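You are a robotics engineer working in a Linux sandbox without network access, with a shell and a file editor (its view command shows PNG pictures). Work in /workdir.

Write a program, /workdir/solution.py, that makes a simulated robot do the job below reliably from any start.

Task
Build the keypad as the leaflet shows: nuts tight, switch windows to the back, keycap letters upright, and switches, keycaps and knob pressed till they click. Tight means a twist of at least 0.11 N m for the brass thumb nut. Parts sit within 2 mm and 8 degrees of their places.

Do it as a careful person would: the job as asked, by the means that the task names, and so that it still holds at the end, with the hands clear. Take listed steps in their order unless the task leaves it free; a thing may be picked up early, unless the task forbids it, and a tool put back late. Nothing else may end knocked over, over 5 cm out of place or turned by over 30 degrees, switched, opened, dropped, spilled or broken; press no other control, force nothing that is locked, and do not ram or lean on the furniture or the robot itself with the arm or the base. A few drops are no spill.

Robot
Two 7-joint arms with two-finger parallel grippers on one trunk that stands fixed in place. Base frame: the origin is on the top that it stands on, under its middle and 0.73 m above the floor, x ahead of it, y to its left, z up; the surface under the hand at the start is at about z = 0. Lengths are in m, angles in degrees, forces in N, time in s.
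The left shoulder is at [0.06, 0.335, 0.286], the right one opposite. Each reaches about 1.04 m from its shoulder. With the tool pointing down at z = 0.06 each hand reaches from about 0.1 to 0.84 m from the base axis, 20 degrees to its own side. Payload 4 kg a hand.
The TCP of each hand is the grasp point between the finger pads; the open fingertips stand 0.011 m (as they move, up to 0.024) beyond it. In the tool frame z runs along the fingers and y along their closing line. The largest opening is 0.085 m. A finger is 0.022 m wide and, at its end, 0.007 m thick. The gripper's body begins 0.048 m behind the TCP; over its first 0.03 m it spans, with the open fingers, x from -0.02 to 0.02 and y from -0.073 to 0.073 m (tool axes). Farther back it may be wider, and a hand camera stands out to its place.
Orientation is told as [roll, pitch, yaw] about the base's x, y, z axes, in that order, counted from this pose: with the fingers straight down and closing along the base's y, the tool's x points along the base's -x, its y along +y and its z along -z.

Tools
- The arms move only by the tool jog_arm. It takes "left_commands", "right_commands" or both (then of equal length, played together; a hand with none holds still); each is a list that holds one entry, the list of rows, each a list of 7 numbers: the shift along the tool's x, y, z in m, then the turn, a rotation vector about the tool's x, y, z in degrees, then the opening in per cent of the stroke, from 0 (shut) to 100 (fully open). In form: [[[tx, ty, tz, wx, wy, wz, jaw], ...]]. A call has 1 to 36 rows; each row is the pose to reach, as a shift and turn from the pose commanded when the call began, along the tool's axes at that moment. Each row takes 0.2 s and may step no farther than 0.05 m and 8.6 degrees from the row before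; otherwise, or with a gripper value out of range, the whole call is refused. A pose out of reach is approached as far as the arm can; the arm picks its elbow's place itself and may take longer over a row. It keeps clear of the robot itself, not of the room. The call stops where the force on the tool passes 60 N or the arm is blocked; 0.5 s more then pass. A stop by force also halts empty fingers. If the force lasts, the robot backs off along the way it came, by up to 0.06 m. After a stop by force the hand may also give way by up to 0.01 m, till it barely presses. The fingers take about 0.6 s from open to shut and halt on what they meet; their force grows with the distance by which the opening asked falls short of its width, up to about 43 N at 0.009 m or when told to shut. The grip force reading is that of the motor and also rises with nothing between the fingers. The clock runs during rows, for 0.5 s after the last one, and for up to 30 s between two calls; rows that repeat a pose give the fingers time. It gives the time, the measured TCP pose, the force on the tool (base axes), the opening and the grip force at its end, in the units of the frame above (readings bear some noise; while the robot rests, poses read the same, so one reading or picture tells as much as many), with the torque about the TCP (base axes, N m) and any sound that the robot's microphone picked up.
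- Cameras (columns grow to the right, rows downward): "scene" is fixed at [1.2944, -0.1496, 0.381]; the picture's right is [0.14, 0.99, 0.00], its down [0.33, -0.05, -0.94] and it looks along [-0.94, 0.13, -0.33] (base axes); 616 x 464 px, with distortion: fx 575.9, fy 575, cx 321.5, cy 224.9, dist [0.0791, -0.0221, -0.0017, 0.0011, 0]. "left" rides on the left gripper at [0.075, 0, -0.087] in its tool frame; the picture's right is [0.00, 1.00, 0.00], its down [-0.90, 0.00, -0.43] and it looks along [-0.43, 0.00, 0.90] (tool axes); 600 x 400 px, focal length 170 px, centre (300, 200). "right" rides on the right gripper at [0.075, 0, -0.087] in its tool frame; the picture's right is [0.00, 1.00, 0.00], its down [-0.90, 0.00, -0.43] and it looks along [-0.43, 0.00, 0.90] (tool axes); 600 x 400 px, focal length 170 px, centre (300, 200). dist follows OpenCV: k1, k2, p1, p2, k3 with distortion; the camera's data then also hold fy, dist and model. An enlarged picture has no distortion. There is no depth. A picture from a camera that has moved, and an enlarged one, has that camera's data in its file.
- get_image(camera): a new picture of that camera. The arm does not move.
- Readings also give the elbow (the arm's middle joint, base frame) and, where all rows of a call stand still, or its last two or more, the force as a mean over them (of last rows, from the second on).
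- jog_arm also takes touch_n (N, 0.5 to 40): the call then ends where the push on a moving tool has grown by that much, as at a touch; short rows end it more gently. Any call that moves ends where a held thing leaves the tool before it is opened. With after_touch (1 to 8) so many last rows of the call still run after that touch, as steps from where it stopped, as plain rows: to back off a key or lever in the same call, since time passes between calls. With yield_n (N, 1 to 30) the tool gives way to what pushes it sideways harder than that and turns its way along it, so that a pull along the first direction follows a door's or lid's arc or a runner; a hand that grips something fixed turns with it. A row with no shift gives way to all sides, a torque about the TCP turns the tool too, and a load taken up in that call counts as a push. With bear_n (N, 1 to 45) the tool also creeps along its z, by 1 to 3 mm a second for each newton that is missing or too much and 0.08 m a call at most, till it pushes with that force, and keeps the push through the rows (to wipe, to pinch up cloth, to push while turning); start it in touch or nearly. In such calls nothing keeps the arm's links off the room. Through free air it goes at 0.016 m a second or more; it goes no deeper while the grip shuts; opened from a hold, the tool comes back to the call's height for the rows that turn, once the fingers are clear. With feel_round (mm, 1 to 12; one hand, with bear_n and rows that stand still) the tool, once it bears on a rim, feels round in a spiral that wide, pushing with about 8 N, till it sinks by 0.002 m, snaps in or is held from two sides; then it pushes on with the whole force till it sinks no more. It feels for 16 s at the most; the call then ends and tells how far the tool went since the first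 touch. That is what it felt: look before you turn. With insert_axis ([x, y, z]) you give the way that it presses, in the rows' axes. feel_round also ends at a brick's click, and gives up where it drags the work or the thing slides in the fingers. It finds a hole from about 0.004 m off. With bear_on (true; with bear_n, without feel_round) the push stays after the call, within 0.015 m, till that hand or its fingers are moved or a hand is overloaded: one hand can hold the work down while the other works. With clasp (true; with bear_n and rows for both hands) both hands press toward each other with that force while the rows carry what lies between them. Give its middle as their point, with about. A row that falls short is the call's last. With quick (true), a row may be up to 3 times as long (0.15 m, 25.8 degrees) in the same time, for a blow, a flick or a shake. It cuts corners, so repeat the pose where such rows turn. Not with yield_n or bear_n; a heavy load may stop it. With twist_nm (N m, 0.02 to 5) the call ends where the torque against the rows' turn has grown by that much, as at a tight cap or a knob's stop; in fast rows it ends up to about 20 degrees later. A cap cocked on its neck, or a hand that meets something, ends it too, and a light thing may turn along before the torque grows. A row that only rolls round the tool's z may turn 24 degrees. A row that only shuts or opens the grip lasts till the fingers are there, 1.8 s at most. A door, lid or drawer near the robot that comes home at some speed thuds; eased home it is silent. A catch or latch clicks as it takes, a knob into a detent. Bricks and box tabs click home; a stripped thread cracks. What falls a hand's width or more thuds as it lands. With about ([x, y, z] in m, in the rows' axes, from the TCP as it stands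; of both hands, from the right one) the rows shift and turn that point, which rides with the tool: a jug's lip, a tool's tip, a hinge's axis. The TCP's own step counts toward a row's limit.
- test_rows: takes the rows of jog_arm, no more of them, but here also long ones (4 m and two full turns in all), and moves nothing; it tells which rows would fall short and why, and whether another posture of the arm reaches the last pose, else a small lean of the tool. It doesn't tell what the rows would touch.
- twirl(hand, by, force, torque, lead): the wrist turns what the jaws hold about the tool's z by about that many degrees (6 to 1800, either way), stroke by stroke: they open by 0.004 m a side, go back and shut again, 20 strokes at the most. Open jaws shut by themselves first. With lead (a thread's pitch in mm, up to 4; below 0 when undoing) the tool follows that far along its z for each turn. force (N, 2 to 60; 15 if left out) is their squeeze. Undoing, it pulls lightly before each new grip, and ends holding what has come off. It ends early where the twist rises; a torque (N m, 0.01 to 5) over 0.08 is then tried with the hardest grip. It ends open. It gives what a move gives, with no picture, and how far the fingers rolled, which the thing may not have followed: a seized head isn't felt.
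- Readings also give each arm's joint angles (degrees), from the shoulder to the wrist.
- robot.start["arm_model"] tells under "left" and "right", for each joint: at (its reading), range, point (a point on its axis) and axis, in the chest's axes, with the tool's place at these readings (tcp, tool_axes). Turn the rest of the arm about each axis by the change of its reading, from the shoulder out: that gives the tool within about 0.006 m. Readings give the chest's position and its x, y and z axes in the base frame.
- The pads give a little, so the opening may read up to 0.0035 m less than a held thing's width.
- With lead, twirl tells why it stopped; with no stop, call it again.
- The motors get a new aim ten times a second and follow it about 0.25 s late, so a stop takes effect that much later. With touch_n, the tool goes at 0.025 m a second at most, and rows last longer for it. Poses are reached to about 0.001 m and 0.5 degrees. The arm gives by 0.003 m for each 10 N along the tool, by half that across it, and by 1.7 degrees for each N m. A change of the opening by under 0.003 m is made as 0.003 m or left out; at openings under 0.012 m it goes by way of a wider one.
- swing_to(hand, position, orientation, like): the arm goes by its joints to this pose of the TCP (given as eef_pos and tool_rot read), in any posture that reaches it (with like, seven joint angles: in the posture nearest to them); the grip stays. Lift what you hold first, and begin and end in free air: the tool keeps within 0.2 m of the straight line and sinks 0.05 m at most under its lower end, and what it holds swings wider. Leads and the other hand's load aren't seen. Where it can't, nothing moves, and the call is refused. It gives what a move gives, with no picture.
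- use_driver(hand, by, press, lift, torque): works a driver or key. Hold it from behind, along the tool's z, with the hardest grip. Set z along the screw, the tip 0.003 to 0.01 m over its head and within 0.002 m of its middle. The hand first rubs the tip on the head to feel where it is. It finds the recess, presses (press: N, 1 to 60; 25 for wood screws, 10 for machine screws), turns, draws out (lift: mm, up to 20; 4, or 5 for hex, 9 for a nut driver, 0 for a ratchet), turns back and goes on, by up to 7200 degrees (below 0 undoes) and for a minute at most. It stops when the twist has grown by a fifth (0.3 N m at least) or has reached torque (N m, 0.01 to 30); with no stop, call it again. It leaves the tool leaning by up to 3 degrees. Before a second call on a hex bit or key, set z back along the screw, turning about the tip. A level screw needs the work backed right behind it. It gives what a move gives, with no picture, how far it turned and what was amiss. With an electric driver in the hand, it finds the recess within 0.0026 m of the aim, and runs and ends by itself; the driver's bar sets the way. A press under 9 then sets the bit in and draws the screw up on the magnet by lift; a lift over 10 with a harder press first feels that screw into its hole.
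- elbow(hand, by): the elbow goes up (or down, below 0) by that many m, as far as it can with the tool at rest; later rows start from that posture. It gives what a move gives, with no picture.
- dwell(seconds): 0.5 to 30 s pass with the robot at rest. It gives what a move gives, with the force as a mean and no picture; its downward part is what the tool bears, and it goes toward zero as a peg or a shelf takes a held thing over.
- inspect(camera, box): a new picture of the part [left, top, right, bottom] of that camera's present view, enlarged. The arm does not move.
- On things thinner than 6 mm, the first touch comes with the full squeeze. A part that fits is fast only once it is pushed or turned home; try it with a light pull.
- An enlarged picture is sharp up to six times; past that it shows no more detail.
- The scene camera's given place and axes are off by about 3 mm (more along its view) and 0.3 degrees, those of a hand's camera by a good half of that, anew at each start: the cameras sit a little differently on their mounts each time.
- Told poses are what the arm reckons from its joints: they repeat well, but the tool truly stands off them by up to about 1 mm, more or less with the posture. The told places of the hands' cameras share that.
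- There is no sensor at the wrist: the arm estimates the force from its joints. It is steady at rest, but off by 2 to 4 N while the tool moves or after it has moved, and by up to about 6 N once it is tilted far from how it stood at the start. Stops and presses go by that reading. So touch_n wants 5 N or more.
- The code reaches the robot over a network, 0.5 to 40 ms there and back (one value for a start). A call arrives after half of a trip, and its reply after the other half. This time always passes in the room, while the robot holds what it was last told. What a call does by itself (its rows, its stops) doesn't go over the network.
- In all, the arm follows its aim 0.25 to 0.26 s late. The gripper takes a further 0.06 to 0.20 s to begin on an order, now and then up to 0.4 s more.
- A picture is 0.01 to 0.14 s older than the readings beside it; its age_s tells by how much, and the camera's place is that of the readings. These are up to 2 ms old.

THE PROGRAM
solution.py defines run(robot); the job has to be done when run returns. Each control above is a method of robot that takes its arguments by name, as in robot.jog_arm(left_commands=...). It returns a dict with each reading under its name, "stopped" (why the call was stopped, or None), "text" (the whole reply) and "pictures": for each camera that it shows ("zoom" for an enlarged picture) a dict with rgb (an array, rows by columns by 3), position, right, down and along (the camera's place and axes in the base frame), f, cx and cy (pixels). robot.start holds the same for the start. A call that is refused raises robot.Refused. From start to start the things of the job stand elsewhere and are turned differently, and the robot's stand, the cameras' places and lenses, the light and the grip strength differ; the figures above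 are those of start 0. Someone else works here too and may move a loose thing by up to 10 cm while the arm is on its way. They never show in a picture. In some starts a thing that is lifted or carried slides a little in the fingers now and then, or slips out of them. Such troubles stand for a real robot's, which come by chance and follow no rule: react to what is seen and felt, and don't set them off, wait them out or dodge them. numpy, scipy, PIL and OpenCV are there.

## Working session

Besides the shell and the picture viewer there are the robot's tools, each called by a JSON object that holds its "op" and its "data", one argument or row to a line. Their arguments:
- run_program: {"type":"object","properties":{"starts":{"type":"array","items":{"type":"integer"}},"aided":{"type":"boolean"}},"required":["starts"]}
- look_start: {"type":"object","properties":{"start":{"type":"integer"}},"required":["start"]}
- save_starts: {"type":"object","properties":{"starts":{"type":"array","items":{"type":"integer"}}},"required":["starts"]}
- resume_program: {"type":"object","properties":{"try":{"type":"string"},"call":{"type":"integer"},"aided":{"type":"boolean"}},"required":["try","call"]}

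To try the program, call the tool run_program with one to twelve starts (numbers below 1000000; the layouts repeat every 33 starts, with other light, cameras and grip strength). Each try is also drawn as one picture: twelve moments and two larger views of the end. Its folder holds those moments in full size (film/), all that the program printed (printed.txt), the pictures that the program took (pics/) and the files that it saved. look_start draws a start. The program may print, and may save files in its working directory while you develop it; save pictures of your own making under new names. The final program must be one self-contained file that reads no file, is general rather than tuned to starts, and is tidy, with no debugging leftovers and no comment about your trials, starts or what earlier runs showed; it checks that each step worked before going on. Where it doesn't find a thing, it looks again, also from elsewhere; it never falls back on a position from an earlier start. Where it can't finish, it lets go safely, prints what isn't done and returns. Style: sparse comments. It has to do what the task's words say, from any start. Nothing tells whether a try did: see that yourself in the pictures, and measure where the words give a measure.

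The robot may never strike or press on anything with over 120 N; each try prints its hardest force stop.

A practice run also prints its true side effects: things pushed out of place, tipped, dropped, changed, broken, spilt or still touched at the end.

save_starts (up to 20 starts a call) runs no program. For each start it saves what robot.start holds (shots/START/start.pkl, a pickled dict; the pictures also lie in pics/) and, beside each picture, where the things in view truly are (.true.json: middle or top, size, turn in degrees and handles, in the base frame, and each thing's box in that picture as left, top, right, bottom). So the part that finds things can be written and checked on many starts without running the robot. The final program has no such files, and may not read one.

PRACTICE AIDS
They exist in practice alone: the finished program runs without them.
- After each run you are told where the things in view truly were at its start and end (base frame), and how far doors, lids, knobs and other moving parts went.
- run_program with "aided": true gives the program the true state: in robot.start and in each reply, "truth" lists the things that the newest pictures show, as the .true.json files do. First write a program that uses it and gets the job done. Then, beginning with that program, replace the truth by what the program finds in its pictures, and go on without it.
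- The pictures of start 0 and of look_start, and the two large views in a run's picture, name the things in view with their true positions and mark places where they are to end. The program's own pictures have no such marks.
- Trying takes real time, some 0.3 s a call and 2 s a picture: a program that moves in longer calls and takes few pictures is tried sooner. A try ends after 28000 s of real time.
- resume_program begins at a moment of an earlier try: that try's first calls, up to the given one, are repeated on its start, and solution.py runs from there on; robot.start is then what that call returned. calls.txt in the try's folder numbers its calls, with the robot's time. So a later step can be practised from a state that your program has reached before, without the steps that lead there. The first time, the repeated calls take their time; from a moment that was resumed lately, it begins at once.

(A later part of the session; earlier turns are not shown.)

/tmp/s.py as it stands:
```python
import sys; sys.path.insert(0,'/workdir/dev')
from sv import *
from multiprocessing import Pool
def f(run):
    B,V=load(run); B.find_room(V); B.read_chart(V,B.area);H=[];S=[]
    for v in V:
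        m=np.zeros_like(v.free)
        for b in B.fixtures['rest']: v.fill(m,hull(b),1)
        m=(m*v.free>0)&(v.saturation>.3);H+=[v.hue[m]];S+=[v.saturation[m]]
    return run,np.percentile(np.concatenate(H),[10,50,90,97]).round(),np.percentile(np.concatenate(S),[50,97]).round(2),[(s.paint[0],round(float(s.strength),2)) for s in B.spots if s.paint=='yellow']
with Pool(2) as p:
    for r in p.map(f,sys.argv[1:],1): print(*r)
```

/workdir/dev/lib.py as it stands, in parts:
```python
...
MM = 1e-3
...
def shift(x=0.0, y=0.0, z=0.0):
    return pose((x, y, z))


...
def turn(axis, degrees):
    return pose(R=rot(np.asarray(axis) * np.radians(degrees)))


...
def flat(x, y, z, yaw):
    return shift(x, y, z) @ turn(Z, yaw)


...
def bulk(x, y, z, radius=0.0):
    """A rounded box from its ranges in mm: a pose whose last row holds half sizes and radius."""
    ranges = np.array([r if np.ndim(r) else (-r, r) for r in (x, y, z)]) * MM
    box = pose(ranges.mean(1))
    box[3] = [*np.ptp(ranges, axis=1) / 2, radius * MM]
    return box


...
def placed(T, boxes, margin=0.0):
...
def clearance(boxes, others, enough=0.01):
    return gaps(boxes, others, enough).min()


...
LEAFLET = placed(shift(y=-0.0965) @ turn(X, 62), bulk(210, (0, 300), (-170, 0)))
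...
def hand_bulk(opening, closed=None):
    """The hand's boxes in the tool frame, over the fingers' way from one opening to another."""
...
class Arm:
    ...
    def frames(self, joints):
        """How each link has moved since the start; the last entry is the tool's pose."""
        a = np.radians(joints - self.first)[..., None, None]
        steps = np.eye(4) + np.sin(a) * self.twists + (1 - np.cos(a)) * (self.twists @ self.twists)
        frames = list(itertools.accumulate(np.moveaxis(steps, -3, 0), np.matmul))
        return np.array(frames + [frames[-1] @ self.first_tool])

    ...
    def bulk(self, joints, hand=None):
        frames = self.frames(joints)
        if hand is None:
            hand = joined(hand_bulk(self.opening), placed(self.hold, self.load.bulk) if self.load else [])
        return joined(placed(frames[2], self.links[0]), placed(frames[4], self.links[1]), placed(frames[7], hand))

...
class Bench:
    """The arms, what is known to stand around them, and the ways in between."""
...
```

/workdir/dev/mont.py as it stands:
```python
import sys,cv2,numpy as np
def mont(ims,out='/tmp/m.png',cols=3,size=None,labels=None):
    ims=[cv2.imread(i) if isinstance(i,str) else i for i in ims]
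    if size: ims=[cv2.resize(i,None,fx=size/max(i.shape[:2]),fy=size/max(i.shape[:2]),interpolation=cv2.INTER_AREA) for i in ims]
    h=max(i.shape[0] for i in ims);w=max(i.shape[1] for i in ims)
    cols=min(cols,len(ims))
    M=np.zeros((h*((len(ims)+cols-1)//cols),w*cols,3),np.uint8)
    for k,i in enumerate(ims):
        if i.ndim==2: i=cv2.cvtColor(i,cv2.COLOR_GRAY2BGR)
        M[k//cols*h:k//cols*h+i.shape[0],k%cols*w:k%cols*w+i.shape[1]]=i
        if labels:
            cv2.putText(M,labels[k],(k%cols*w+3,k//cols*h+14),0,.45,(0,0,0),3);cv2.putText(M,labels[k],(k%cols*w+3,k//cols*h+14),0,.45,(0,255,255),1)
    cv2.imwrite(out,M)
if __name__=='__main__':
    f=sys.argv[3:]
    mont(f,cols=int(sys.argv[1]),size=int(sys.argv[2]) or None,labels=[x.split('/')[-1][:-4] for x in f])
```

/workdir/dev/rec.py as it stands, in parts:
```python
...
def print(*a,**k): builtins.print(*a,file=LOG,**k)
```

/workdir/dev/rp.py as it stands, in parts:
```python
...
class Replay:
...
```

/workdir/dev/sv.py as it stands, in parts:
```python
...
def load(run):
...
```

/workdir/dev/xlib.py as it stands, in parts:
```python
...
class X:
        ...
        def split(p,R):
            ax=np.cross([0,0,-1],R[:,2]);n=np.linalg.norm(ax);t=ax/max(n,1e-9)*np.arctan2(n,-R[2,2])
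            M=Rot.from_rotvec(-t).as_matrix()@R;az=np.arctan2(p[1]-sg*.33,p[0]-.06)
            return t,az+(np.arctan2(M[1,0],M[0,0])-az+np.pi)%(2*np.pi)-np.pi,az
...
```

View /workdir/runs/053_start257/film/11_1140s.png

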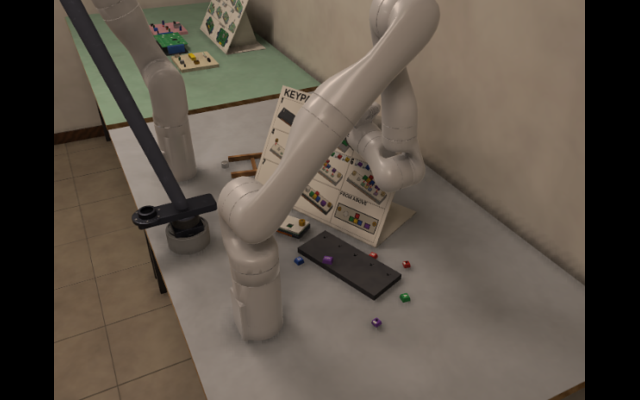

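```bash
cd /workdir/dev; ls ../runs/*/rec.pkl | grep -E "start(26|59|92|125|158|191|224)/" ; cat cs.py; cat > sw3.py <<'P'
import pickle,numpy as np
from lib import *
from rp import Replay
np.set_printoptions(precision=0,suppress=True,linewidth=200)
B=Bench(Replay('49_250'));a=B.arms[1]
L=placed(flat(.582,-.071,0,-86),LEAFLET,3*MM);W=placed(turn(Z,-90)@shift(y=.702),bulk(3000,(0,500),(0,2000)))
for q in np.linspace([47.6,18.4,0.7,75.9,27.2,45.2,21.9],[2.7,58.7,-2.4,125.5,83.9,-64.2,4.9],15):
    b=a.bulk(q,hand_bulk(.015));print(q,a.frames(q)[7][:3,3]*1e3,'%.0f %.0f'%(clearance(b,L,.2)*1e3,clearance(b,W,.2)*1e3))
rows=[r for r in pickle.load(open('swings.pkl','rb')) if r['f']>'028' and r['q0'][5]*r['like'][5]<0]
for r in rows: print(r['f'],r['i'],r['q0'],r['like'],'REF' if r['ref'] else '%s %.1f %.1f'%(r['q1'],r['dt'],np.abs(r['q0']-r['q1']).max()/20+.8))
P
python3 sw3.py
cat > ../solution.py <<'P'
def run(robot):
    r=robot.swing_to(hand='right',position=[0.3951,-0.0201,0.0648],orientation=[0.2,65.8,-89.8],like=[2.7,58.7,-2.4,125.5,83.9,-64.2,4.9])
    print([l for l in r['text'].split('\n') if not l.startswith(('left_','chest'))])
P
```

```text
../runs/023_start26/rec.pkl
../runs/033_start125/rec.pkl
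../runs/034_start158/rec.pkl
../runs/041_start224/rec.pkl
"""cases: python3 - 30_36 ... < cs.py  replays (if needed) and archives pictures as jpg; cases()/setup() load them"""
from rp import *
import lib
from lib import *
from mont import mont
from cu import crop
from multiprocessing import Pool
import functools
def archive(n):
    R=Replay(n);f=R.d+'/cases.pkl'
    if not os.path.exists(f):
        g={};exec(compile(open('/workdir/dev/snap/%s.py'%n.split('_')[0]).read()+open('/workdir/dev/case.py').read(),'snap','exec'),g);g['overlay']=lambda *a:0;g['print']=lambda *a,**k:0;g['LIMIT']=1e9;g['Rec'].save=lambda s:0
        R.log=R.log[:900]
        try: g['run'](R)
        except End as e: print(n,'END',e)
        pickle.dump(g['CASES'],open(f,'wb'))
    os.makedirs(R.d+'/jpg',exist_ok=True)
    for i,p in R.files.items():
        if 48<i<1500: cv2.imwrite(R.d+'/jpg/%d.jpg'%(i+1),cv2.imread(p),[1,95,cv2.IMWRITE_JPEG_SAMPLING_FACTOR,cv2.IMWRITE_JPEG_SAMPLING_FACTOR_444])
@functools.lru_cache(2)
def reclog(run): return pickle.load(open(folder(run)+'/rec.pkl','rb'))[:2]
def cases(name,runs='0*'):
    out=[]
    for f in sorted(glob.glob('/workdir/runs/%s/cases.pkl'%runs)):
        a,b=f.split('/')[-2].split('_start')
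        out+=[{**c,'run':'%d_%s'%(int(a),b)} for c in pickle.load(open(f,'rb')) if c['name']==name]
    return out
def case(name,run,n): return [c for c in cases(name,os.path.basename(folder(run))) if c['n']<=n][-1]
def view(run,rec):
    n,mount,white,tool,op=rec;p=reclog(run)[1][n-1][2]['pictures']['zoom']
    return View({**p,'rgb':cv2.imread(folder(run)+'/jpg/%d.jpg'%n)[...,::-1].copy()},mount,white,tool,op)
KIT=lib.kit();lib.kit=lambda:KIT
class Dummy:
    Refused=KeyError
    def __init__(s,run): s.start=reclog(run)[0]
def setup(c):
    B=Builder(Dummy(c['run']));B.arms[0].readings.update(c['readings']);B.fixtures,B.area,B.tried=dict(c['fixtures']),c['area'],list(c['tried']);B.spots=[Spot(**s) for s in c['spots']]
    for p,d in zip(B.parts,c['parts']): vars(p).update(d)
    B.V=[view(c['run'],r) for r in c['views']] if c['name']!='put_aside' else [];it=iter(B.V)
    for a,d in zip(B.arms,c['arms']): vars(a).update(d);a.load=None if d['load'] is None else B.parts[d['load']];a.look=lambda *x:next(it)
    def dec(x):
        t,v=x;return B.parts[v] if t=='P' else B.arms[v] if t=='A' else view(c['run'],v) if t=='V' else [dec(y) for y in v] if t=='L' else v
    B.P={p.name:p for p in B.parts};B.result=dec(c['result']);return B,dec(c['args'])
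def tag(c): return '%s#%d'%(c['run'],c['n'])
def partof(c):
    for t,v in c['args'][1]:
        if t=='P': return KIT[v]
    for t,v in c['args'][1]:
        if t=='A' and c['arms'][v]['load'] is not None: return KIT[c['arms'][v]['load']]
def pmap(f,xs):
    with Pool(2) as p: return p.map(f,xs,1)
if __name__=='__main__': pmap(archive,sys.argv[1:])
[48. 18.  1. 76. 27. 45. 22.] [575.  77. 451.] 157 99
[44. 21.  0. 79. 31. 37. 21.] [611.  69. 416.] 119 63
[41. 24.  0. 83. 35. 30. 19.] [640.  59. 379.] 84 34
[38. 27.  0. 87. 39. 22. 18.] [662.  49. 339.] 48 12
[35. 30. -0. 90. 43. 14. 17.] [675.  39. 296.] 14 -1
[32. 33. -0. 94. 47.  6. 16.] [679.  29. 252.] -22 -6
[28. 36. -1. 97. 52. -2. 15.] [674.  19. 208.] -63 -3
[ 25.  39.  -1. 101.  56. -10.  13.] [660.  10. 165.] -100 5
[ 22.  41.  -1. 104.  60. -17.  12.] [637.   2. 125.] -106 21
[ 19.  44.  -1. 108.  64. -25.  11.] [606.  -5.  91.] -99 45
[ 16.  47.  -2. 111.  68. -33.  10.] [568. -11.  64.] -78 76
[ 12.  50.  -2. 115.  72. -41.   9.] [525. -14.  47.] -54 111
[  9.  53.  -2. 118.  76. -49.   7.] [480. -17.  41.] -28 151
[  6.  56.  -2. 122.  80. -56.   6.] [436. -18.  47.] 5 191
[  3.  59.  -2. 126.  84. -64.   5.] [395. -20.  65.] 40 200
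028_start2 195 [ 47.  42. -12.  67. -44.  22. -41.] [ 69.  56. -25.  90. -91. -57. -38.] [ 69.  56. -24.  90. -91. -57. -38.] 4.6 4.7
030_start37 373 [  6.  23. -43.  98.  27.  44.  44.] [ 12.  12.   1. 119. 102. -65. -54.] REF
030_start37 380 [ -40.   61. -104.  118.   38.   24.   21.] [ 15.  58.  -0. 124.  74. -66.   2.] [ 13.  58.  -3. 124.  75. -64.   2.] 5.5 5.9
030_start37 386 [  5.  26.  -0. 127.  97. -66. -30.] [-17.  17. -42. 106.  43.  10.   9.] [-17.  16. -41. 106.  42.   9.   9.] 4.9 4.6
030_start41 126 [ 49.  51.   0.  81.   2.   8. -11.] [ 74.  41.   2. 120. -19. -22.   7.] [ 74.  41.   2. 120. -21. -22.   8.] 2.6 2.8
030_start41 134 [ 74.  41.  -0. 126. -20. -28.   7.] [ 68.  45.  -0.  70.   0.  65. -68.] [ 69.  45.   1.  70.  -1.  65. -67.] 5.6 5.5
030_start46 433 [ 11.  43. -54. 115.  53.  27.  35.] [  6.  56.  -0. 126.  83. -64.   3.] REF
030_start46 444 [-40.  17. -45. 117. 119. -64. -58.] [-30.  20. -38. 107.  37.  25.  17.] [-30.  20. -38. 108.  37.  25.  17.] 5.3 5.2
030_start50 471 [ 33.  21. -15. 101. -50.   1.  -1.] [  63.   41.  -32.  117. -114.  -57.   29.] [  64.   41.  -32.  117. -114.  -57.   29.] 3.8 4.0
030_start50 481 [ 52.  43. -29. 104. -80. -12.  44.] [61. 39. -0. 92. -0. 48. -0.] REF
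030_start62 391 [ 55.  42.   0.  85.   0.  53. -85.] [ 77.  40.   4.  96. -65.  -5. -26.] [ 77.  40.   5.  96. -62.  -5. -28.] 4.2 3.9
030_start62 398 [ 75.  64. -21.  96. -97. -85.  20.] [ 65.  49.   1.  88. -65.   3. -13.] REF
030_start62 404 [ 44.  56. -37.  87. -84. -22.  26.] [ 42.  55.   0.  68. -21.  74. -43.] REF
030_start62 416 [  9.  27. -36.  78. -68. -20.  94.] [  0. -20.   0. 100.   0.  50.  90.] [ -1. -20.  -0. 100.  -1.  50.  91.] 4.4 4.3
030_start62 641 [ 53.  44.   1.  81.  -1.  55. -51.] [ 54.  35.   0. 130.  -7. -19.   3.] [ 55.  35.   1. 130.  -6. -19.   2.] 4.6 4.5
030_start62 647 [ 55.  36.   2. 124.  -6. -14.   2.] [ 45.  38.   4.  96. -19.  42. -25.] [ 45.  38.   4.  95. -18.  42. -26.] 4.1 3.6
030_start62 999 [ 52.  18.  -3. 110.   3.  13. -27.] [ 54.  31.  -0. 114.   0.  -5. -25.] [ 54.  31.   0. 114.   3.  -5. -28.] 1.8 1.7
030_start62 1001 [ 54.  31.   0. 114.   3.  -5. -28.] [39. 52. -0. 68.  0. 20. -9.] [ 39.  52.  -1.  68.   2.  20. -10.] 3.3 3.1
030_start62 1353 [ 66.  24.  -1.  70.   0.  66. 113.] [ 54.  31.  -0. 114.   0.  -5. 125.] [ 54.  31.   0. 114.   8.  -4. 118.] 4.4 4.3
030_start62 1357 [ 39.  52.   0.  93.   1. -19. 109.] [  7.  16.   0.  96.   1.  15. 100.] [ 6. 16. -1. 96.  3. 15. 98.] 3.3 2.6
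030_start62 1423 [ 53.  17.  -2. 110.  -0.  13. -84.] [ 54.  31.  -0. 114.   0.  -5. -85.] [ 53.  31.  -1. 114.  -1.  -5. -83.] 1.9 1.7
030_start62 1427 [ 38.  52.  -2.  92.  -2. -19. -96.] [  6.  16.  -1.  96.  -1.  15. -93.] [  9.  16.   2.  96.  -5.  15. -89.] 3.8 2.6
030_start62 1492 [ 62.  18.  -6. 102.   3.  30.  96.] [ 54.  31.  -0. 114.   0.  -5.  65.] [ 53.  31.  -1. 114.  -3.  -5.  69.] 2.6 2.5
030_start62 1496 [ 39.  52.  -0.  92.   1. -19.  50.] [ 7. 16. -0. 96.  0. 16. 50.] [ 6. 16. -2. 96.  3. 16. 48.] 3.8 2.6
030_start62 1558 [ 76.  18.  -3. 100.   2.  41. -20.] [ 54.  31.  -0. 114.   0.  -5.   5.] [ 54.  31.   0. 114.   7.  -5.  -2.] 3.6 3.1
030_start62 1560 [ 54.  31.   0. 114.   7.  -5.  -2.] [39. 52. -0. 68.  0. 20. 21.] [38. 52. -1. 68.  1. 20. 21.] 3.5 3.1
030_start62 1722 [ 13.   5.  -0. 131.  -1.  24.  77.] [  8.  31.  -0. 113.   0.  -4.  82.] [  8.  31.  -0. 113.   3.  -4.  80.] 2.7 2.2
030_start62 1728 [  8.  31.  -0. 113.   3.  -4.  80.] [ 34.   0.   0.  95.   0.  85. 146.] [ 28.   0.  -6.  95.  -0.  85. 146.] 5.3 5.3
030_start62 1760 [ 64.  27.  69.  76. -25.  93.   1.] [ 33.  17.  -0. 125.   0.  -3.  86.] [ 34.  17.   0. 125.   5.  -2.  81.] 7.4 5.5
030_start62 1762 [ 34.  17.   0. 125.   5.  -2.  81.] [ 30.   9.   0. 113.   0.  78.  60.] [ 32.   9.   2. 113.   0.  78.  60.] 5.3 4.8
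030_start62 1766 [ 64.  27.  69.  76. -25.  93.   1.] [ 39.  52.  -0.  93.   0. -19. -39.] [ 38.  52.  -2.  93.  -2. -20. -37.] 6.9 6.4
030_start62 1768 [ 38.  52.  -2.  93.  -2. -20. -37.] [ 74.   7.   0. 129.  -0.  24. -14.] [ 68.   7.  -6. 129.   2.  24. -16.] 3.4 3.0
030_start62 1824 [ 63.  26.  66.  77. -24.  92.  -0.] [ 33.  17.  -0. 125.   0.  -3.  26.] [ 34.  18.   0. 125.  -4.  -2.  29.] 7.4 5.5
030_start62 1826 [ 34.  18.   0. 125.  -4.  -2.  29.] [  0. -20.   0. 100.   0.  50.  29.] [  2. -20.   1. 100.   1.  50.  28.] 4.0 3.4
031_start33 72 [ 61.  34. -36.  97.  23.  57.  74.] [ 13.  23. -45.  95. -53.  -4.  47.] [ 13.  23. -44.  95. -49.  -4.  42.] 4.4 4.4
031_start33 86 [ 40.  41. -39.  95. -98. -36.   8.] [ 44.  37.  -0.  99.  -0.  44. -29.] REF
031_start33 113 [ 37.  35. -32. 109. -64. -10. 112.] [ 64.  15.   0. 121.  -0.  44. 116.] [ 62.  15.  -3. 120.   1.  45. 115.] 3.8 4.0
031_start49 156 [ 26.  71.   1.  31.  20.  54. -44.] [ 60.  40.   0. 110.  -2.  -1.   1.] [ 60.  40.  -0. 110.   9.  -0. -10.] 4.4 4.8
031_start49 164 [ 61.  39.   1. 116.   9.  -5.  -9.] [  0. -20.   0. 100.   0.  50.  -9.] [  0. -20.   0. 100.  -0.  50.  -9.] 3.5 3.8
031_start49 583 [25.  8. -0. 98.  0. 74. 90.] [ 50.  38. -12.  96. -48.  -7.  54.] [ 51.  38. -10.  96. -48.  -6.  53.] 4.7 4.8
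031_start49 593 [ 52.  47. -10.  82. -59.  -3. -19.] [ 32.  60.   0.  67. -36.  78. -46.] [ 48.  53.   2.  70. -47.  38. -38.] 2.9 2.9
031_start65 594 [ 43.  25. -22.  93.  30.  21.  66.] [ 34.  54.  -1. 121.  55. -56.  -5.] REF
031_start65 600 [  6.  20. -26. 110.  24.  -6.  43.] [-25. -20.   0. 100.   0.  50.  46.] [-24. -20.   1. 100.   0.  50.  45.] 3.6 3.5
031_start65 848 [ 45.  25.  -4. 121.   4.  35.  64.] [ 51.  40. -28. 103. -65. -14.  27.] [ 54.  39. -24. 103. -63. -12.  24.] 4.1 4.2
031_start65 863 [ 35.  41. -48. 108. -46. -12.  52.] [ 11.  28. -48. 130.  36.  36. 121.] [ 11.  28. -49. 130.  37.  37. 120.] 6.7 5.0
031_start71 808 [ 42.  12.   0. 117.  37.   2.  30.] [ 15.  57.  -0. 124.  75. -65.   1.] [ 14.  57.  -1. 124.  75. -63.   2.] 4.4 4.1
031_start71 816 [ -7. -19.   2. 112.  41.  -8.   5.] [-25. -20.   0. 100.   0.  50.   6.] [-25. -20.  -0. 100.   1.  50.   5.] 3.6 3.7
031_start89 61 [ 60.  16.  15.  94. -51.  37. -28.] [ 59.  35. -36. 112. -79. -19. -57.] [ 59.  34. -36. 112. -79. -18. -58.] 3.5 3.6
031_start89 66 [ 59.  34. -36. 112. -79. -18. -58.] [ 30.  17. -18.  99. -39.  21. -58.] [ 29.  17. -18.  99. -40.  21. -56.] 4.6 2.8
031_start95 379 [23. 53. -0. 62. -2. 65. 68.] [ 54.  45.   3. 115. -55. -29.  22.] [ 54.  44.   3. 115. -56. -28.  22.] 5.4 5.5
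031_start95 441 [ 55.  44.   4. 115. -56. -28.  23.] [ 15.  12.   2. 107. -28.  11.  23.] [ 14.  12.   1. 107. -27.  11.  22.] 2.8 2.8
031_start95 524 [ 34.  42.  -1.  93.  23.  31. -53.] [ 47.  42.   2. 114. -15. -18.   8.] [ 47.  42.   2. 114. -16. -18.   8.] 4.5 3.8
031_start95 530 [ 47.  41.   0. 121. -15. -24.   7.] [  0. -20.   0. 100.   0.  50.   7.] [  1. -20.   1. 100.   1.  50.   6.] 4.5 4.5
031_start95 824 [56. 42.  2. 85. -1. 53. 96.] [ 74.  46. -17.  91. -75. -53.  37.] [ 75.  46. -15.  91. -75. -52.  36.] 6.0 6.0
031_start95 834 [ 45.  54. -16.  90. -82. -45.   4.] [ 33.  58.   0.  74. -38.  74. -44.] REF
031_start95 956 [32. 40. -0. 89.  0. 51. 27.] [ 60.  43.  -1. 123. -84. -41.  21.] [ 60.  43.  -0. 123. -84. -41.  21.] 5.3 5.4
031_start95 964 [ 57.  42.   2. 121. -83. -37.  25.] [ 50.  44.   6.  91. -49.  29. -14.] REF
032_start106 268 [ 42.  33.  -2. 107. -38.   6. -33.] [ 73.  57.  -2. 116. -82. -61.   8.] [ 74.  57.  -2. 116. -82. -60.   8.] 4.1 4.1
032_start106 276 [ 69.  54.   0. 116. -77. -57.  11.] [ 60.  39.  15. 100. -44.  24. -19.] REF
032_start106 282 [  24.   48.  -44.   98. -123.  -28.   75.] [ 32.  54.   0.  75. -21.  76. -32.] REF
032_start106 295 [-12.  28. -39.  85. -70. -18.  98.] [-25. -20.   0. 100.   0.  50.  90.] [-24. -20.   1. 100.   1.  50.  89.] 4.3 4.3
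032_start106 319 [-24. -20.   1. 100.   1.  50.  89.] [ 24.  22. -12.  99. -53. -18.  51.] [ 26.  22.  -9.  99. -52. -18.  50.] 4.3 4.2
032_start106 329 [ 22.  20. -10. 100. -52. -17.  15.] [-25. -20.   0. 100.   0.  50.  16.] REF
032_start114 495 [ 63.  38.   0.  92.  -2.  50. -53.] [ 76.  41.  -2. 124.  39. -27. -13.] [ 75.  41.  -3. 124.  38. -26. -12.] 4.6 4.6
032_start114 501 [ 74.  41.  -7. 119.  40. -20. -14.] [ 43.  11.  -4. 109.  20.  15. -14.] [ 43.  11.  -3. 109.  17.  15. -11.] 2.7 2.6
032_start117 173 [ 39.  16.   9. 108. -40.  21.  98.] [ 68.  32.  10. 131. -79. -17. 123.] [ 70.  32.  12. 131. -79. -16. 123.] 2.7 2.8
032_start117 235 [ 72.  32.  15. 131. -81. -14. 125.] [ 36.  16.   7. 108. -41.  23. 108.] [ 34.  16.   5. 108. -39.  22. 106.] 3.0 2.9
032_start119 231 [ 7. -0.  7. 85.  0. 60. 88.] [ 39.  30.   3.  91. -47.  -0.  56.] [ 39.  30.   2.  92. -38.  -1.  48.] 3.8 3.8
032_start119 244 [ 32.  31.   2.  97. -71. -30.  30.] [  0. -20.   0. 100.   0.  50.  29.] [  1. -20.   1. 100.   1.  50.  29.] 4.8 4.8
032_start119 245 [  22.   62.    1.   45.   -2.   52. -111.] [  19.   60.  -23.   90.  -61.  -43. -130.] [  20.   60.  -23.   90.  -60.  -43. -130.] 5.5 5.6
032_start119 248 [  20.   60.  -23.   90.  -60.  -43. -130.] [ 22.  64. -12.  56. -30.  23. -78.] [ 22.  64. -11.  56. -31.  23. -77.] 4.2 4.1
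032_start119 304 [ 34.  18.   0. 109. -27.   7.  34.] [ 65.  57.  -2. 119. -58. -59.   5.] [ 66.  57.  -0. 120. -57. -58.   3.] 4.0 4.1
032_start119 326 [ 52.  20.  -3. 118. -49. -33.   5.] [  0. -20.   0. 100.   0.  50.   3.] [  1. -20.   0. 100.   0.  50.   3.] 4.9 4.9
032_start119 522 [ 48.  44.  22.  99.   7.   7. 104.] [ 68.  62.  45. 116.   2. -37. 118.] [ 69.  62.  46. 116.   3. -38. 115.] 2.9 3.0
032_start119 525 [ 69.  62.  46. 116.   3. -38. 115.] [  0. -20.   0. 100.   0.  50.  90.] [ -1. -20.  -0. 100.  -1.  50.  91.] 5.3 5.2
032_start119 576 [ 28.  46.  11.  76. -21.  13. -74.] [ 29.  56.  -1. 120. -20. -59. -15.] [ 29.  56.  -1. 120. -20. -58. -15.] 4.2 4.4
032_start119 579 [ 29.  56.  -1. 120. -20. -58. -15.] [  0. -20.   0. 100.   0.  50. -15.] [  0. -20.   0. 100.  -0.  50. -15.] 6.3 6.2
032_start119 601 [  0. -20.   0. 100.  -0.  50. -15.] [ 25.  22.  -1. 101. -29.  -6.  -1.] [ 26.  22.   0. 101. -23.  -6.  -7.] 3.5 3.6
032_start119 606 [ 25.  22.  -1. 101. -32.  -5.  16.] [  0. -20.   0. 100.   0.  50.  13.] [  1. -20.   1. 100.   1.  50.  13.] 3.5 3.6
032_start119 619 [ 32.  51.  -1.  73. -28.   5.  70.] [ 43.  65.  -2. 114. -45. -72.   1.] [ 43.  65.  -2. 114. -45. -72.   1.] 4.6 4.7
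032_start119 628 [ 26.  52.  -1.  72. -32.  -1.   1.] [ 10.  70.  -0.  30. -19.  70.  -1.] [ 10.  69.   2.  30. -20.  70.  -1.] 4.3 4.3
032_start119 858 [ 35.  26.   1. 103. -29.   4. -40.] [ 67.  52.  -1. 120. -64. -51.  10.] [ 68.  52.  -0. 120. -63. -51.   8.] 3.5 3.5
032_start119 866 [ 65.  50.   2. 115. -63. -45.  15.] [ 26.  51.   1.  79. -46.  22. -18.] [ 26.  51.   1.  79. -47.  23. -17.] 5.8 4.2
033_start120 611 [ 61.  39.  -5. 107.  48.  36.  68.] [ 33.   8.  -3. 117.  66. -14.  36.] [ 33.   8.  -3. 117.  64. -14.  37.] 4.4 3.3
033_start120 620 [-30.  12.   4. 113.  47.  -8.   4.] [-25. -20.   0. 100.   0.  50.   6.] [-24. -20.   0. 100.   0.  50.   6.] 3.6 3.7
033_start121 474 [ 49.  47.  -0.  74.   1.  59. -19.] [ 47.  36.  -1. 118.  11.  -5.  -7.] [ 47.  36.  -1. 118.  11.  -5.  -8.] 3.9 4.0
033_start121 482 [ 47.  38.  -2. 114.  10.  -2.  -8.] [  66.   48.   -0.   74.   -1.   58. -102.] [  67.   48.    1.   75.   -2.   57. -101.] 5.5 5.5
033_start125 454 [ 57.  36.  -5. 113.  52.  34.  64.] [ 31.  32.  -3. 120.  67. -16.  35.] [ 29.  32.  -5. 120.  68. -15.  35.] 4.8 3.2
033_start125 463 [-13. -19.   1. 112.  46.  -8.   8.] [-25. -20.   0. 100.   0.  50.  10.] [-24. -20.   0. 100.   1.  50.   9.] 3.6 3.7
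033_start98 771 [ 38.  26. -31. 104.  33.  61. 104.] [  3.  14. -10. 135.  83. -20.  34.] REF
033_start98 873 [ 46.  37. -29.  85.  25.  55.  78.] [ 42.  42. -40.  85. -55.  -3.  34.] [ 42.  42. -38.  85. -51.  -3.  30.] 4.7 4.6
033_start98 888 [ 35.  41. -48. 108. -47. -12.  52.] [ 12.  28. -48. 130.  36.  36. 120.] [ 11.  28. -48. 130.  36.  36. 119.] 6.7 4.9
034_start135 711 [ 43.  36.  -0.  96.   0.  47. -14.] [ 23.   1.   1. 134.  46.  -7.  -8.] [ 20.   2.  -2. 134.  43.  -7.  -5.] 3.6 3.5
034_start135 722 [ 16.  10.  -2. 131.  67. -21.  -3.] [35. 19. -1. 73. 24. 54.  2.] REF
034_start135 746 [61. 48. -2. 90. 34. 60. 46.] [ 34.   6.  -1. 127.  66.  -0.  16.] [ 31.   6.  -4. 127.  61.   0.  21.] 4.4 3.8
034_start135 747 [ 31.   6.  -4. 127.  61.   0.  21.] [  8.  54.   0. 114.  99. -61. -13.] [  6.  54.  -2. 114. 100. -59. -14.] 4.3 3.8
034_start135 754 [-12. -27.   0. 132.  52.  -6. -11.] [-25. -20.   0. 100.   0.  50. -12.] [-23. -20.   1. 100.   1.  50. -12.] 3.5 3.6
034_start136 501 [ 58.  32.   2. 124. -34.  41. -32.] [ 65.  37.  -7. 112. -96. -21.  16.] REF
034_start136 506 [ 94.  40.  36. 113. -54.   6. -34.] [  68.   65.  -22.   96. -107.  -91.   14.] REF
034_start136 519 [ 36. -13.   6. 112. -66.  -7.  28.] [-25.   0.   0.  85.   0.  60.  31.] [-13.  -0.  12.  86.  -0.  60.  31.] 4.1 4.1
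034_start136 540 [ 61.  39.  -4. 106.  41.  44.  56.] [ 64.  37. -13. 101. -33. -23.  35.] [ 65.  37. -12. 101. -30. -23.  32.] 5.8 4.4
034_start136 548 [ 49.  32. -16.  93. -83. -56.  13.] [ -0. -38.  -5.  98. -28.  15.  13.] [ -0. -38.  -5.  98. -26.  14.  12.] 4.3 4.3
034_start136 583 [ 56.  36.  -7. 114.  54.  34.  63.] [ 64.  37. -10. 109. -34. -18.  42.] [ 64.  36.  -9. 109. -32. -18.  41.] 5.6 5.1
034_start136 591 [ 49.  32. -16.  93. -82. -56.  13.] [ -0. -38.  -5.  98. -28.  15.  14.] [ -0. -38.  -5.  98. -27.  14.  13.] 4.2 4.3
034_start136 607 [ 40.  39.   1.  98.  -6.  45. -65.] [ 62.  45. -16.  96. -81. -59.  -6.] REF
034_start136 622 [ 24. -14. -11.  94. -54. -23.  12.] [-25. -20.   0. 100.   0.  50.  12.] [-24. -20.   0. 100.   0.  50.  12.] 4.4 4.4
034_start136 751 [58. 48. -2. 84. 22. 65. 39.] [ 63.  42. -12.  90. -42. -12.  27.] [ 63.  42. -11.  90. -41. -12.  25.] 6.2 4.7
034_start136 759 [ 48.  31. -17.  94. -82. -56.  13.] [ -0. -38.  -5.  98. -28.  15.  13.] [ -0. -38.  -5.  98. -27.  15.  14.] 4.2 4.3
034_start136 796 [ 56.  36.  -6. 114.  53.  34.  64.] [ 65.  37. -10. 109. -34. -19.  43.] [ 66.  37.  -8. 109. -32. -18.  40.] 5.6 5.1
034_start136 804 [ 48.  32. -16.  93. -83. -56.  14.] [ -0. -38.  -5.  98. -28.  15.  14.] [  0. -38.  -5.  98. -26.  14.  13.] 4.3 4.3
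034_start136 838 [ 55.  36.  -7. 114.  54.  34.  63.] [ 64.  37. -10. 109. -34. -19.  42.] [ 64.  37. -10. 108. -34. -18.  43.] 6.2 5.2
034_start136 850 [ 72.  44.  -5.  93. -90. -49.  26.] [44. 36. -0. 99.  0. 46. 46.] [44. 36. -1. 99.  0. 45. 45.] 5.5 5.5
034_start136 865 [37. 35.  0. 99. -1. 50. -6.] [ 23.   7.   0. 133.  41. -10.  -3.] [ 25.   7.   2. 133.  42. -10.  -4.] 3.8 3.8
034_start136 875 [ -7.   4.   3. 117.  69. -41.   9.] [-25. -20.   0. 100.   0.  50.   9.] [-23. -20.   1. 100.   1.  50.   8.] 5.3 5.4
034_start136 935 [ 59.  37.  -5. 111.  47.  38.  60.] [ 63.  35. -14. 104. -30. -26.  38.] [ 64.  35. -12. 104. -30. -25.  37.] 7.1 4.6
034_start136 943 [ 48.  30. -16.  94. -83. -55.  14.] [ -1. -38.  -5.  98. -28.  15.  14.] [ -0. -38.  -5.  98. -27.  15.  14.] 4.2 4.3
034_start137 610 [70. 56.  1. 60.  8. 70. 50.] [ 54.  52. -11.  78. -46.  -9.  34.] [ 54.  52. -10.  78. -47.  -8.  36.] 5.6 4.7
034_start137 618 [ 29.   9. -11.  96. -51. -19.  16.] [-25. -20.   0. 100.   0.  50.  16.] [-23. -20.   2. 100.   1.  50.  16.] 4.3 4.2
034_start140 150 [49. 51.  0. 82.  0.  8. -9.] [ 74.  41.   2. 120. -20. -22.   8.] [ 75.  41.   3. 120. -19. -22.   6.] 2.4 2.7
034_start140 158 [ 75.  41.   1. 126. -19. -28.   5.] [ 68.  45.  -0.  70.  -0.  65. -68.] [ 68.  45.   0.  70.   0.  65. -68.] 5.4 5.4
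034_start141 404 [ 56.  29.  -3. 113.   2.  38.  90.] [ 80.  39.  -0. 123.   0. -22.  99.] [ 81.  39.   1. 122.   2. -21.  98.] 4.2 3.8
034_start141 409 [ 80.  39.   1. 122.   2. -21.  98.] [58. 42.  0. 87. -3. 27. 25.] [59. 42.  1. 86. -4. 27. 26.] 4.3 4.4
034_start141 816 [ 38.   4.   4. 130.  42.  12.   8.] [ 12.  46.  -1. 132.  79. -51.  -2.] [ 10.  46.  -4. 132.  78. -48.  -2.] 5.0 3.8
034_start141 820 [ 10.  46.  -4. 132.  78. -48.  -2.] [ -7. -32.  -2. 141.  39.   1.  -2.] [ -7. -32.  -1. 141.  39.   1.  -2.] 5.5 4.7
034_start141 837 [ 39.  37.   0. 104.   2.  49.   8.] [ 34.   2.   0. 135.  44.  -7.  -0.] [ 30.   2.  -4. 134.  41.  -6.   3.] 3.8 3.6
034_start141 846 [ -2. -24.   0. 132.  47.  -8.  -5.] [-25. -20.   0. 100.   0.  50.  -4.] [-24. -20.   1. 100.   1.  50.  -4.] 3.6 3.7
034_start141 862 [ 50.  52.  -9.  70. -12.  38.  26.] [ 71.  48. -17.  88. -78. -48.  17.] REF
034_start141 876 [ 28. -16.  -9.  96. -58. -22.  13.] [-25. -20.   0. 100.   0.  50.  11.] [-24. -20.   1. 100.   0.  50.  11.] 4.3 4.3
034_start141 1038 [72. 43. -3. 90. 10. 55. 31.] [ 40.   5.  -1. 132.  56.  -4.  15.] [ 34.   5.  -8. 131.  49.  -4.  22.] 4.4 3.8
034_start141 1047 [ -9. -20.   2. 110.  54.  -6.   2.] [-25. -20.   0. 100.   0.  50.   2.] [-23. -20.   1. 100.   1.  50.   0.] 3.6 3.6
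034_start145 472 [ 34.  41.   1.  95. -18.  50. -57.] [ 21.   1.   0. 136.  32.  -4. -30.] REF
034_start145 483 [ -3.  -4.   2. 120.  67. -31.   1.] [-25. -20.   0. 100.   0.  50.   1.] [-23. -20.   1. 100.   1.  50.   0.] 4.8 4.8
034_start145 488 [ 45.  36.   0.  99.   0.  46. 136.] [ 22.   3.   2. 137.  44. -11.  71.] [ 19.   3.  -1. 137.  46. -11.  70.] 4.1 4.1
034_start145 498 [ 28.   7.  -0. 116.  52. -14.  48.] [ 50.  37.  -2. 105.  17.  37.  95.] [ 50.  36.  -2. 105.  17.  37.  95.] 4.2 3.3
034_start145 545 [ 67.  43. -30. 106.  54.  58.  34.] [ 36.  35. -15. 116.  69.  -3.  18.] [ 35.  35. -17. 116.  67.  -2.  20.] 4.4 3.8
034_start145 553 [-13. -25.   1. 138.  45.  -7.   6.] [-25. -20.   0. 100.   0.  50.   6.] [-25. -20.   0. 100.  -0.  50.   7.] 3.6 3.6
034_start158 116 [ 46.  32. -27.  92. -64.   5. -22.] [  59.   53.  -54.   85. -135.  -65.  -10.] [  59.   53.  -54.   86. -135.  -65.  -10.] 4.3 4.3
034_start158 136 [ 32.  39. -42.  96. -53.  -8.  55.] [ 35.  39. -33. 105.  29.  45. 126.] [ 35.  39. -34. 105.  29.  45. 126.] 7.4 4.9
034_start158 493 [ 57.  41.  -4. 102.  39.  45.  59.] [ 34.   4.  -2. 113.  63.  -2.  24.] [ 28.   4.  -9. 113.  57.  -2.  30.] 4.1 3.1
034_start158 501 [  2.  -8.   2. 118.  68. -24.  -8.] [-25. -20.   0. 100.   0.  50.  -9.] [-24. -20.   0. 100.   1.  50.  -9.] 4.5 4.5
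035_start0 74 [ 33.  31. -26.  95. -62.   5.   8.] [  65.   53.  -53.   93. -130.  -65.   19.] [  65.   53.  -54.   93. -130.  -65.   19.] 4.2 4.3
035_start0 91 [ 48.  49. -38.  96. -72. -17.   7.] [ 44.  37.  -0.  98.   0.  44. -29.] REF
035_start0 530 [26.  8.  1. 98. -0. 74. 31.] [   4.   37.  -32.  129.   -7.   -7. -136.] [   4.   37.  -32.  129.  -13.   -7. -130.] 8.9 8.9
035_start0 602 [   3.   36.  -33.  129.  -14.   -6. -129.] [  -1.   21.  -35.  125.  -17.   13. -131.] [  -0.   21.  -35.  125.  -18.   13. -130.] 2.4 1.8
035_start0 695 [ 20.  59.   0.  53.  -0.  48. 101.] [ 25.  56.  -1.  96. -31. -26.  19.] [ 23.  56.  -3.  96. -32. -27.  21.] 4.9 4.8
035_start0 703 [ 25.  57.   1.  88. -35. -19.  23.] [ 46.  43.  -2.  92.  19.  34. -52.] [ 47.  43.  -1.  92.  18.  34. -52.] 4.8 4.6
035_start12 694 [ 66.  42.  -4. 109.  58.  44.  46.] [ 40.  30.  -2. 118.  69.  -4.  20.] [ 39.  30.  -3. 118.  66.  -3.  23.] 4.4 3.2
035_start12 702 [  1.  -8.   2. 121.  63. -26.  -1.] [-25. -20.   0. 100.   0.  50.  -2.] [-24. -20.   0. 100.   1.  50.  -2.] 4.6 4.6
035_start12 780 [ 54.  36.  -7. 115.  55.  33.  63.] [ 28.  32.  -4. 121.  70. -17.  34.] [ 26.  32.  -6. 120.  69. -16.  35.] 4.9 3.2
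035_start12 788 [-31.  34.  -0. 118.  70. -37.   7.] [-25. -20.   0. 100.   0.  50.   8.] [-25. -20.   0. 100.  -0.  50.   8.] 6.3 5.2
035_start12 803 [ 28.  10.  -0. 127.  47.   3.  20.] [  2.  59.   0. 126.  86. -66.   5.] [  0.  58.  -2. 126.  86. -64.   5.] 4.1 4.1
035_start12 810 [-31.  34.   0. 118.  69. -37.   8.] [-25. -20.   0. 100.   0.  50.   7.] [-24. -20.   0. 100.   0.  50.   7.] 5.1 5.2
035_start12 825 [ 29.  10.   0. 126.  47.   3.  20.] [  2.  58.   0. 126.  86. -66.   4.] [  0.  59.  -2. 126.  86. -64.   5.] 4.3 4.1
035_start12 828 [-26.  31.  -2. 119.  64. -35.   6.] [-25. -20.   0. 100.   0.  50.   5.] [-23. -20.   1. 100.   1.  50.   4.] 5.7 5.1
035_start12 851 [ 24.  42.   1. 100. -32.  50. -52.] [ 13.   5.   1. 138.  27.  -8. -24.] [ 14.   5.   2. 138.  26.  -9. -22.] 6.6 3.7
035_start12 859 [ 20.   3.   1. 137.  48. -11.  26.] [ 43.  35.  -0. 101.   0.  45.  47.] [ 42.  35.  -1. 101.   1.  45.  46.] 3.5 3.6
035_start12 873 [ 28.  10.  -1. 126.  47.   3.  20.] [  2.  58.   0. 126.  86. -66.   4.] [  0.  58.  -3. 126.  86. -64.   5.] 4.2 4.1
035_start12 880 [-31.  34.  -0. 118.  69. -36.   8.] [-25. -20.   0. 100.   0.  50.   8.] [-24. -20.   1. 100.   0.  50.   7.] 6.2 5.1
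035_start12 886 [ 31.  -0.   2. 111.  40.   2.   5.] [ 13.  43.   2. 126.  91. -44. -16.] [ 11.  43.  -1. 126.  91. -43. -15.] 3.0 3.3
035_start12 894 [ 15.  42.  -3. 125.  87. -40. -19.] [ 28.   7.  -1. 116.  41.  26. -14.] REF
035_start14 837 [42. 61. -2. 50. 12. 72. 70.] [ 57.  54.  -9.  82. -43.  -4.  43.] [ 57.  54. -10.  82. -39.  -4.  40.] 5.4 4.6
035_start14 845 [ 38.  23. -12. 100. -49. -18.  15.] [  0. -20.   0. 100.   0.  50.  14.] [  1. -20.   1. 100.   0.  50.  13.] 4.1 4.2
035_start28 868 [ 49.  36.  -4. 106.  19.  41.  69.] [ 31.   7.  -2. 112.  49. -11.  32.] [ 29.   7.  -4. 112.  47. -11.  34.] 3.7 3.4
035_start28 877 [ -8. -20.   1. 109.  42.  -6.  -1.] [-25. -20.   0. 100.   0.  50.  -0.] [-23. -20.   1. 100.   1.  50.  -1.] 3.6 3.6
035_start31 913 [ 50.  39.  -2. 107.  28.  52.  36.] [ 58.  11. -12. 105. -29. -16.  26.] [ 57.  11. -13. 105. -30. -16.  28.] 6.1 4.2
035_start31 922 [ 29.  12.  -9.  97. -49. -24.   9.] [-25. -20.   0. 100.   0.  50.   8.] [-24. -20.   1. 100.   1.  50.   8.] 4.5 4.5
037_start204 549 [52. 48. -2. 73.  2. 59. 66.] [ 55.  37.   1. 124.  -9. -15.   4.] [ 54.  37.   0. 124.  -9. -15.   5.] 4.5 4.5
037_start204 557 [ 55.  38.   1. 119.  -9. -11.   5.] [ 37.  26.   2. 115. -36.  19. -15.] [ 36.  26.   0. 115. -34.  18. -16.] 3.0 2.3
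037_start212 666 [ 41.  59.  -0.  55.  -7.  74. -38.] [ 59.  52.  -5.  85. -53.  -1. -12.] [ 59.  52.  -5.  84. -50.  -1. -14.] 4.7 4.6
037_start212 669 [ 36.  21.  -6.  96. -42.  -6.  16.] [  0. -20.   0. 100.   0.  50.  17.] [  2. -20.   1. 100.   1.  50.  16.] 3.5 3.6
041_start218 381 [ 12.  73.  -1.  29. -16.  52.  34.] [ 34.  37.   4. 120. -22. -11.  11.] [ 33.  37.   3. 120. -23. -11.  12.] 5.2 5.4
041_start218 387 [ 33.  37.   1. 126. -22. -17.  10.] [-25. -20.   0. 100.   0.  50.  10.] [-23. -20.   1. 100.   1.  50.   9.] 4.2 4.2
041_start218 599 [ 19.  41.   1. 101. -29.  51. -46.] [ 31.  38.  -0. 114.  20. -32. -14.] [ 30.  38.  -2. 114.  19. -31. -13.] 6.0 4.9
041_start218 607 [ 15.  20.   0. 112.  23.  -7.  -1.] [  0. -20.   0. 100.   0.  50.   3.] [  2. -20.   1. 100.   1.  50.   2.] 3.5 3.7
041_start220 1223 [ 27.  23.   4. 109.  22.   5.  48.] [ 23.  47.   1. 132.  56. -49.  -6.] [ 21.  47.  -2. 132.  55. -48.  -4.] 3.4 3.4
041_start220 1227 [ 28.  43.  -7. 126.  50. -38. -11.] [ 65.  41.  -0.  82.   0.  57. -95.] [ 66.  41.   1.  83.  -1.  56. -95.] 5.5 5.5
041_start224 433 [ 55.  36.  -7. 113.  53.  34.  64.] [ 30.  33.  -3. 119.  68. -16.  34.] [ 28.  33.  -5. 119.  67. -16.  36.] 4.5 3.3
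041_start224 442 [-15. -19.  -0. 112.  45.  -8.   7.] [-25. -20.   0. 100.   0.  50.   8.] [-23. -20.   1. 100.   1.  50.   7.] 3.6 3.7
047_start240 672 [ 56.  33.  -2. 118.   7.  49.   7.] [ 39.   1.  -1. 120.  51.  -3.  -2.] REF
047_start240 685 [  8. -10.   3. 141.  74. -29.  -6.] [-25. -20.   0. 100.   0.  50.  -6.] [-24. -20.   1. 100.   0.  50.  -7.] 4.6 4.7
047_start244 452 [ 66.  43. -30. 106.  54.  58.  34.] [ 36.  35. -15. 116.  68.  -3.  19.] [ 35.  35. -16. 116.  66.  -3.  21.] 4.3 3.8
047_start244 460 [-15. -25.  -1. 138.  45.  -8.   5.] [-25. -20.   0. 100.   0.  50.   6.] [-24. -20.   0. 100.   0.  50.   6.] 3.6 3.7
047_start267 454 [58. 44. -4. 93. 39. 43. 76.] [ 40.  36.  -2. 104.  55.  -9.  34.] [ 40.  36.  -2. 104.  54.  -9.  35.] 4.1 3.4
047_start267 462 [  9.  -0.   3. 113.  56. -35.  -4.] [-25. -20.   0. 100.   0.  50.  -4.] [-25. -20.   0. 100.   1.  50.  -4.] 5.0 5.0
049_start248 386 [ 25. -20.   0. 100.   0.  50.  17.] [ 56.  31.  12. 122. -37.  -1.  23.] [ 56.  31.  12. 122. -30.  -2.  16.] 3.4 3.4
049_start248 395 [ 62.  34.  10. 126. -37.  -9.  15.] [  45.   27.    0.  119.   -0.   34. -112.] [  46.   27.    1.  119.   -2.   34. -110.] 7.5 7.1
049_start250 776 [22. 47. -2. 74.  2. 58. 95.] [ 24.  36.   1. 120.  -8.  -6.   5.] [ 24.  36.   1. 120.  -6.  -6.   4.] 5.3 5.4
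049_start250 785 [ 25.  37.   2. 115.  -6.  -2.   4.] [38. 40. -0. 91.  1. 49. 59.] [37. 40. -0. 91.  1. 49. 59.] 3.5 3.5
049_start251 276 [15. 70. -1. 37. -3. 43.  8.] [ 44.  39.   1. 115.  -9.  -7.   5.] [ 45.  39.   2. 115.  -6.  -6.   2.] 4.5 4.7
049_start251 282 [ 44.  38.   1. 120.  -5. -11.   2.] [ 23.   5.   1. 106.  -2.  27.   1.] [ 25.   5.   4. 106.  -3.  27.   2.] 2.9 2.7
049_start256 130 [-29.  16.  -1.  81.   0.  46. -16.] [ 33.  27.  -0. 117.   0.  -4. -33.] [ 32.  27.  -0. 117.  -1.  -4. -32.] 3.4 3.9
049_start256 136 [ 32.  34.  -1. 118.  -1. -11. -32.] [ 24.  35.  -6. 105.   4.   0. -31.] [ 23.  35.  -6. 104.   3.   1. -30.] 2.7 1.5
049_start273 708 [73. 43. -1. 90.  8. 56. 30.] [ 24.   9.  -0. 140.  78. -34.   8.] REF
049_start273 722 [-13. -25.   0. 135.  57.  -8.  -2.] [-25. -20.   0. 100.   0.  50.   2.] [-24. -20.   0. 100.   1.  50.   1.] 3.6 3.7
```

{"op": "resume_program", "data": {
  "try": "053_start257",
  "call": 684
}}

```text
start 257: the program ran to its end; ended at 1089 s after 1 calls; force stops 0; side effects: kp switch d is still touched; keypad leaflet is still touched; picture: runs/059_start257/film.png
truly, at the start (base frame, m): keypad base middle [0.231, -0.013, 0.016], turned -34.0 degrees; keypad circuit board middle [0.142, 0.175, 0.01], turned 25.0 degrees; switch plate middle [0.351, 0.192, 0.019], turned -102.0 degrees; brass thumb nut middle [0.219, 0.356, 0.006], turned -1.0 degrees; brass thumb nut middle [0.458, 0.221, 0.006], turned -180.0 degrees; yellow key switch middle [0.369, 0.073, 0.009], turned 96.0 degrees; red key switch middle [0.42, -0.319, 0.009], turned 77.0 degrees; green key switch middle [0.4, -0.007, 0.009], turned -19.0 degrees; blue key switch middle [0.268, -0.115, 0.008], turned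 -174.0 degrees; purple key switch middle [0.267, -0.442, 0.009], turned 103.0 degrees; red keycap middle [0.428, -0.24, 0.005], turned 111.0 degrees; green keycap middle [0.361, -0.404, 0.005], turned -98.0 degrees; blue keycap middle [0.207, -0.192, 0.005], turned 10.0 degrees; purple keycap middle [0.283, -0.217, 0.019], turned 129.0 degrees; volume knob middle [0.188, 0.312, 0.008], turned 169.0 degrees; keypad leaflet middle [0.582, -0.071, 0.133], turned -86.0 degrees
truly, at the end (base frame, m): keypad base middle [0.234, -0.013, 0.016], turned -38.0 degrees; keypad circuit board middle [0.234, -0.013, 0.024], turned -38.0 degrees; switch plate middle [0.234, -0.013, 0.018], turned -38.0 degrees; brass thumb nut middle [0.3, -0.055, 0.027], turned -50.0 degrees; red key switch middle [0.42, -0.319, 0.009], turned 77.0 degrees; blue key switch middle [0.643, 0.106, 0.267], turned 161.0 degrees; purple key switch middle [0.267, -0.442, 0.009], turned 103.0 degrees; red keycap middle [0.428, -0.24, 0.005], turned 111.0 degrees; green keycap middle [0.361, -0.404, 0.005], turned -98.0 degrees; blue keycap middle [0.207, -0.192, 0.005], turned 10.0 degrees; purple keycap middle [0.283, -0.217, 0.019], turned 129.0 degrees; volume knob middle [0.188, 0.312, 0.008], turned 169.0 degrees; keypad leaflet middle [0.586, -0.072, 0.133], turned -85.0 degrees; board rest middle [0.313, 0.213, 0.008], turned -102.0 degrees
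['clock: 1088.8', 'right_eef_pos: [0.6294, 0.0923, 0.2858]', 'right_tool_rot: [44.0, 53.3, -71.4]', 'right_contact_force: [-1.8, -0.3, 3.1]', 'right_ft_torque: [-0.32, 0.29, -0.11]', 'right_gripper_width: 0.0135', 'right_grasp_force: 38.6', 'right_joint angles: [-4.0, 42.0, -44.0, 98.8, 54.4, -11.2, 10.3]', 'right_elbow: [0.337, -0.357, 0.6009]', 'stops so far: 1', 'stopped (right hand): the arm was blocked (hand on something outside); the commanded pose is now the measured one']
```

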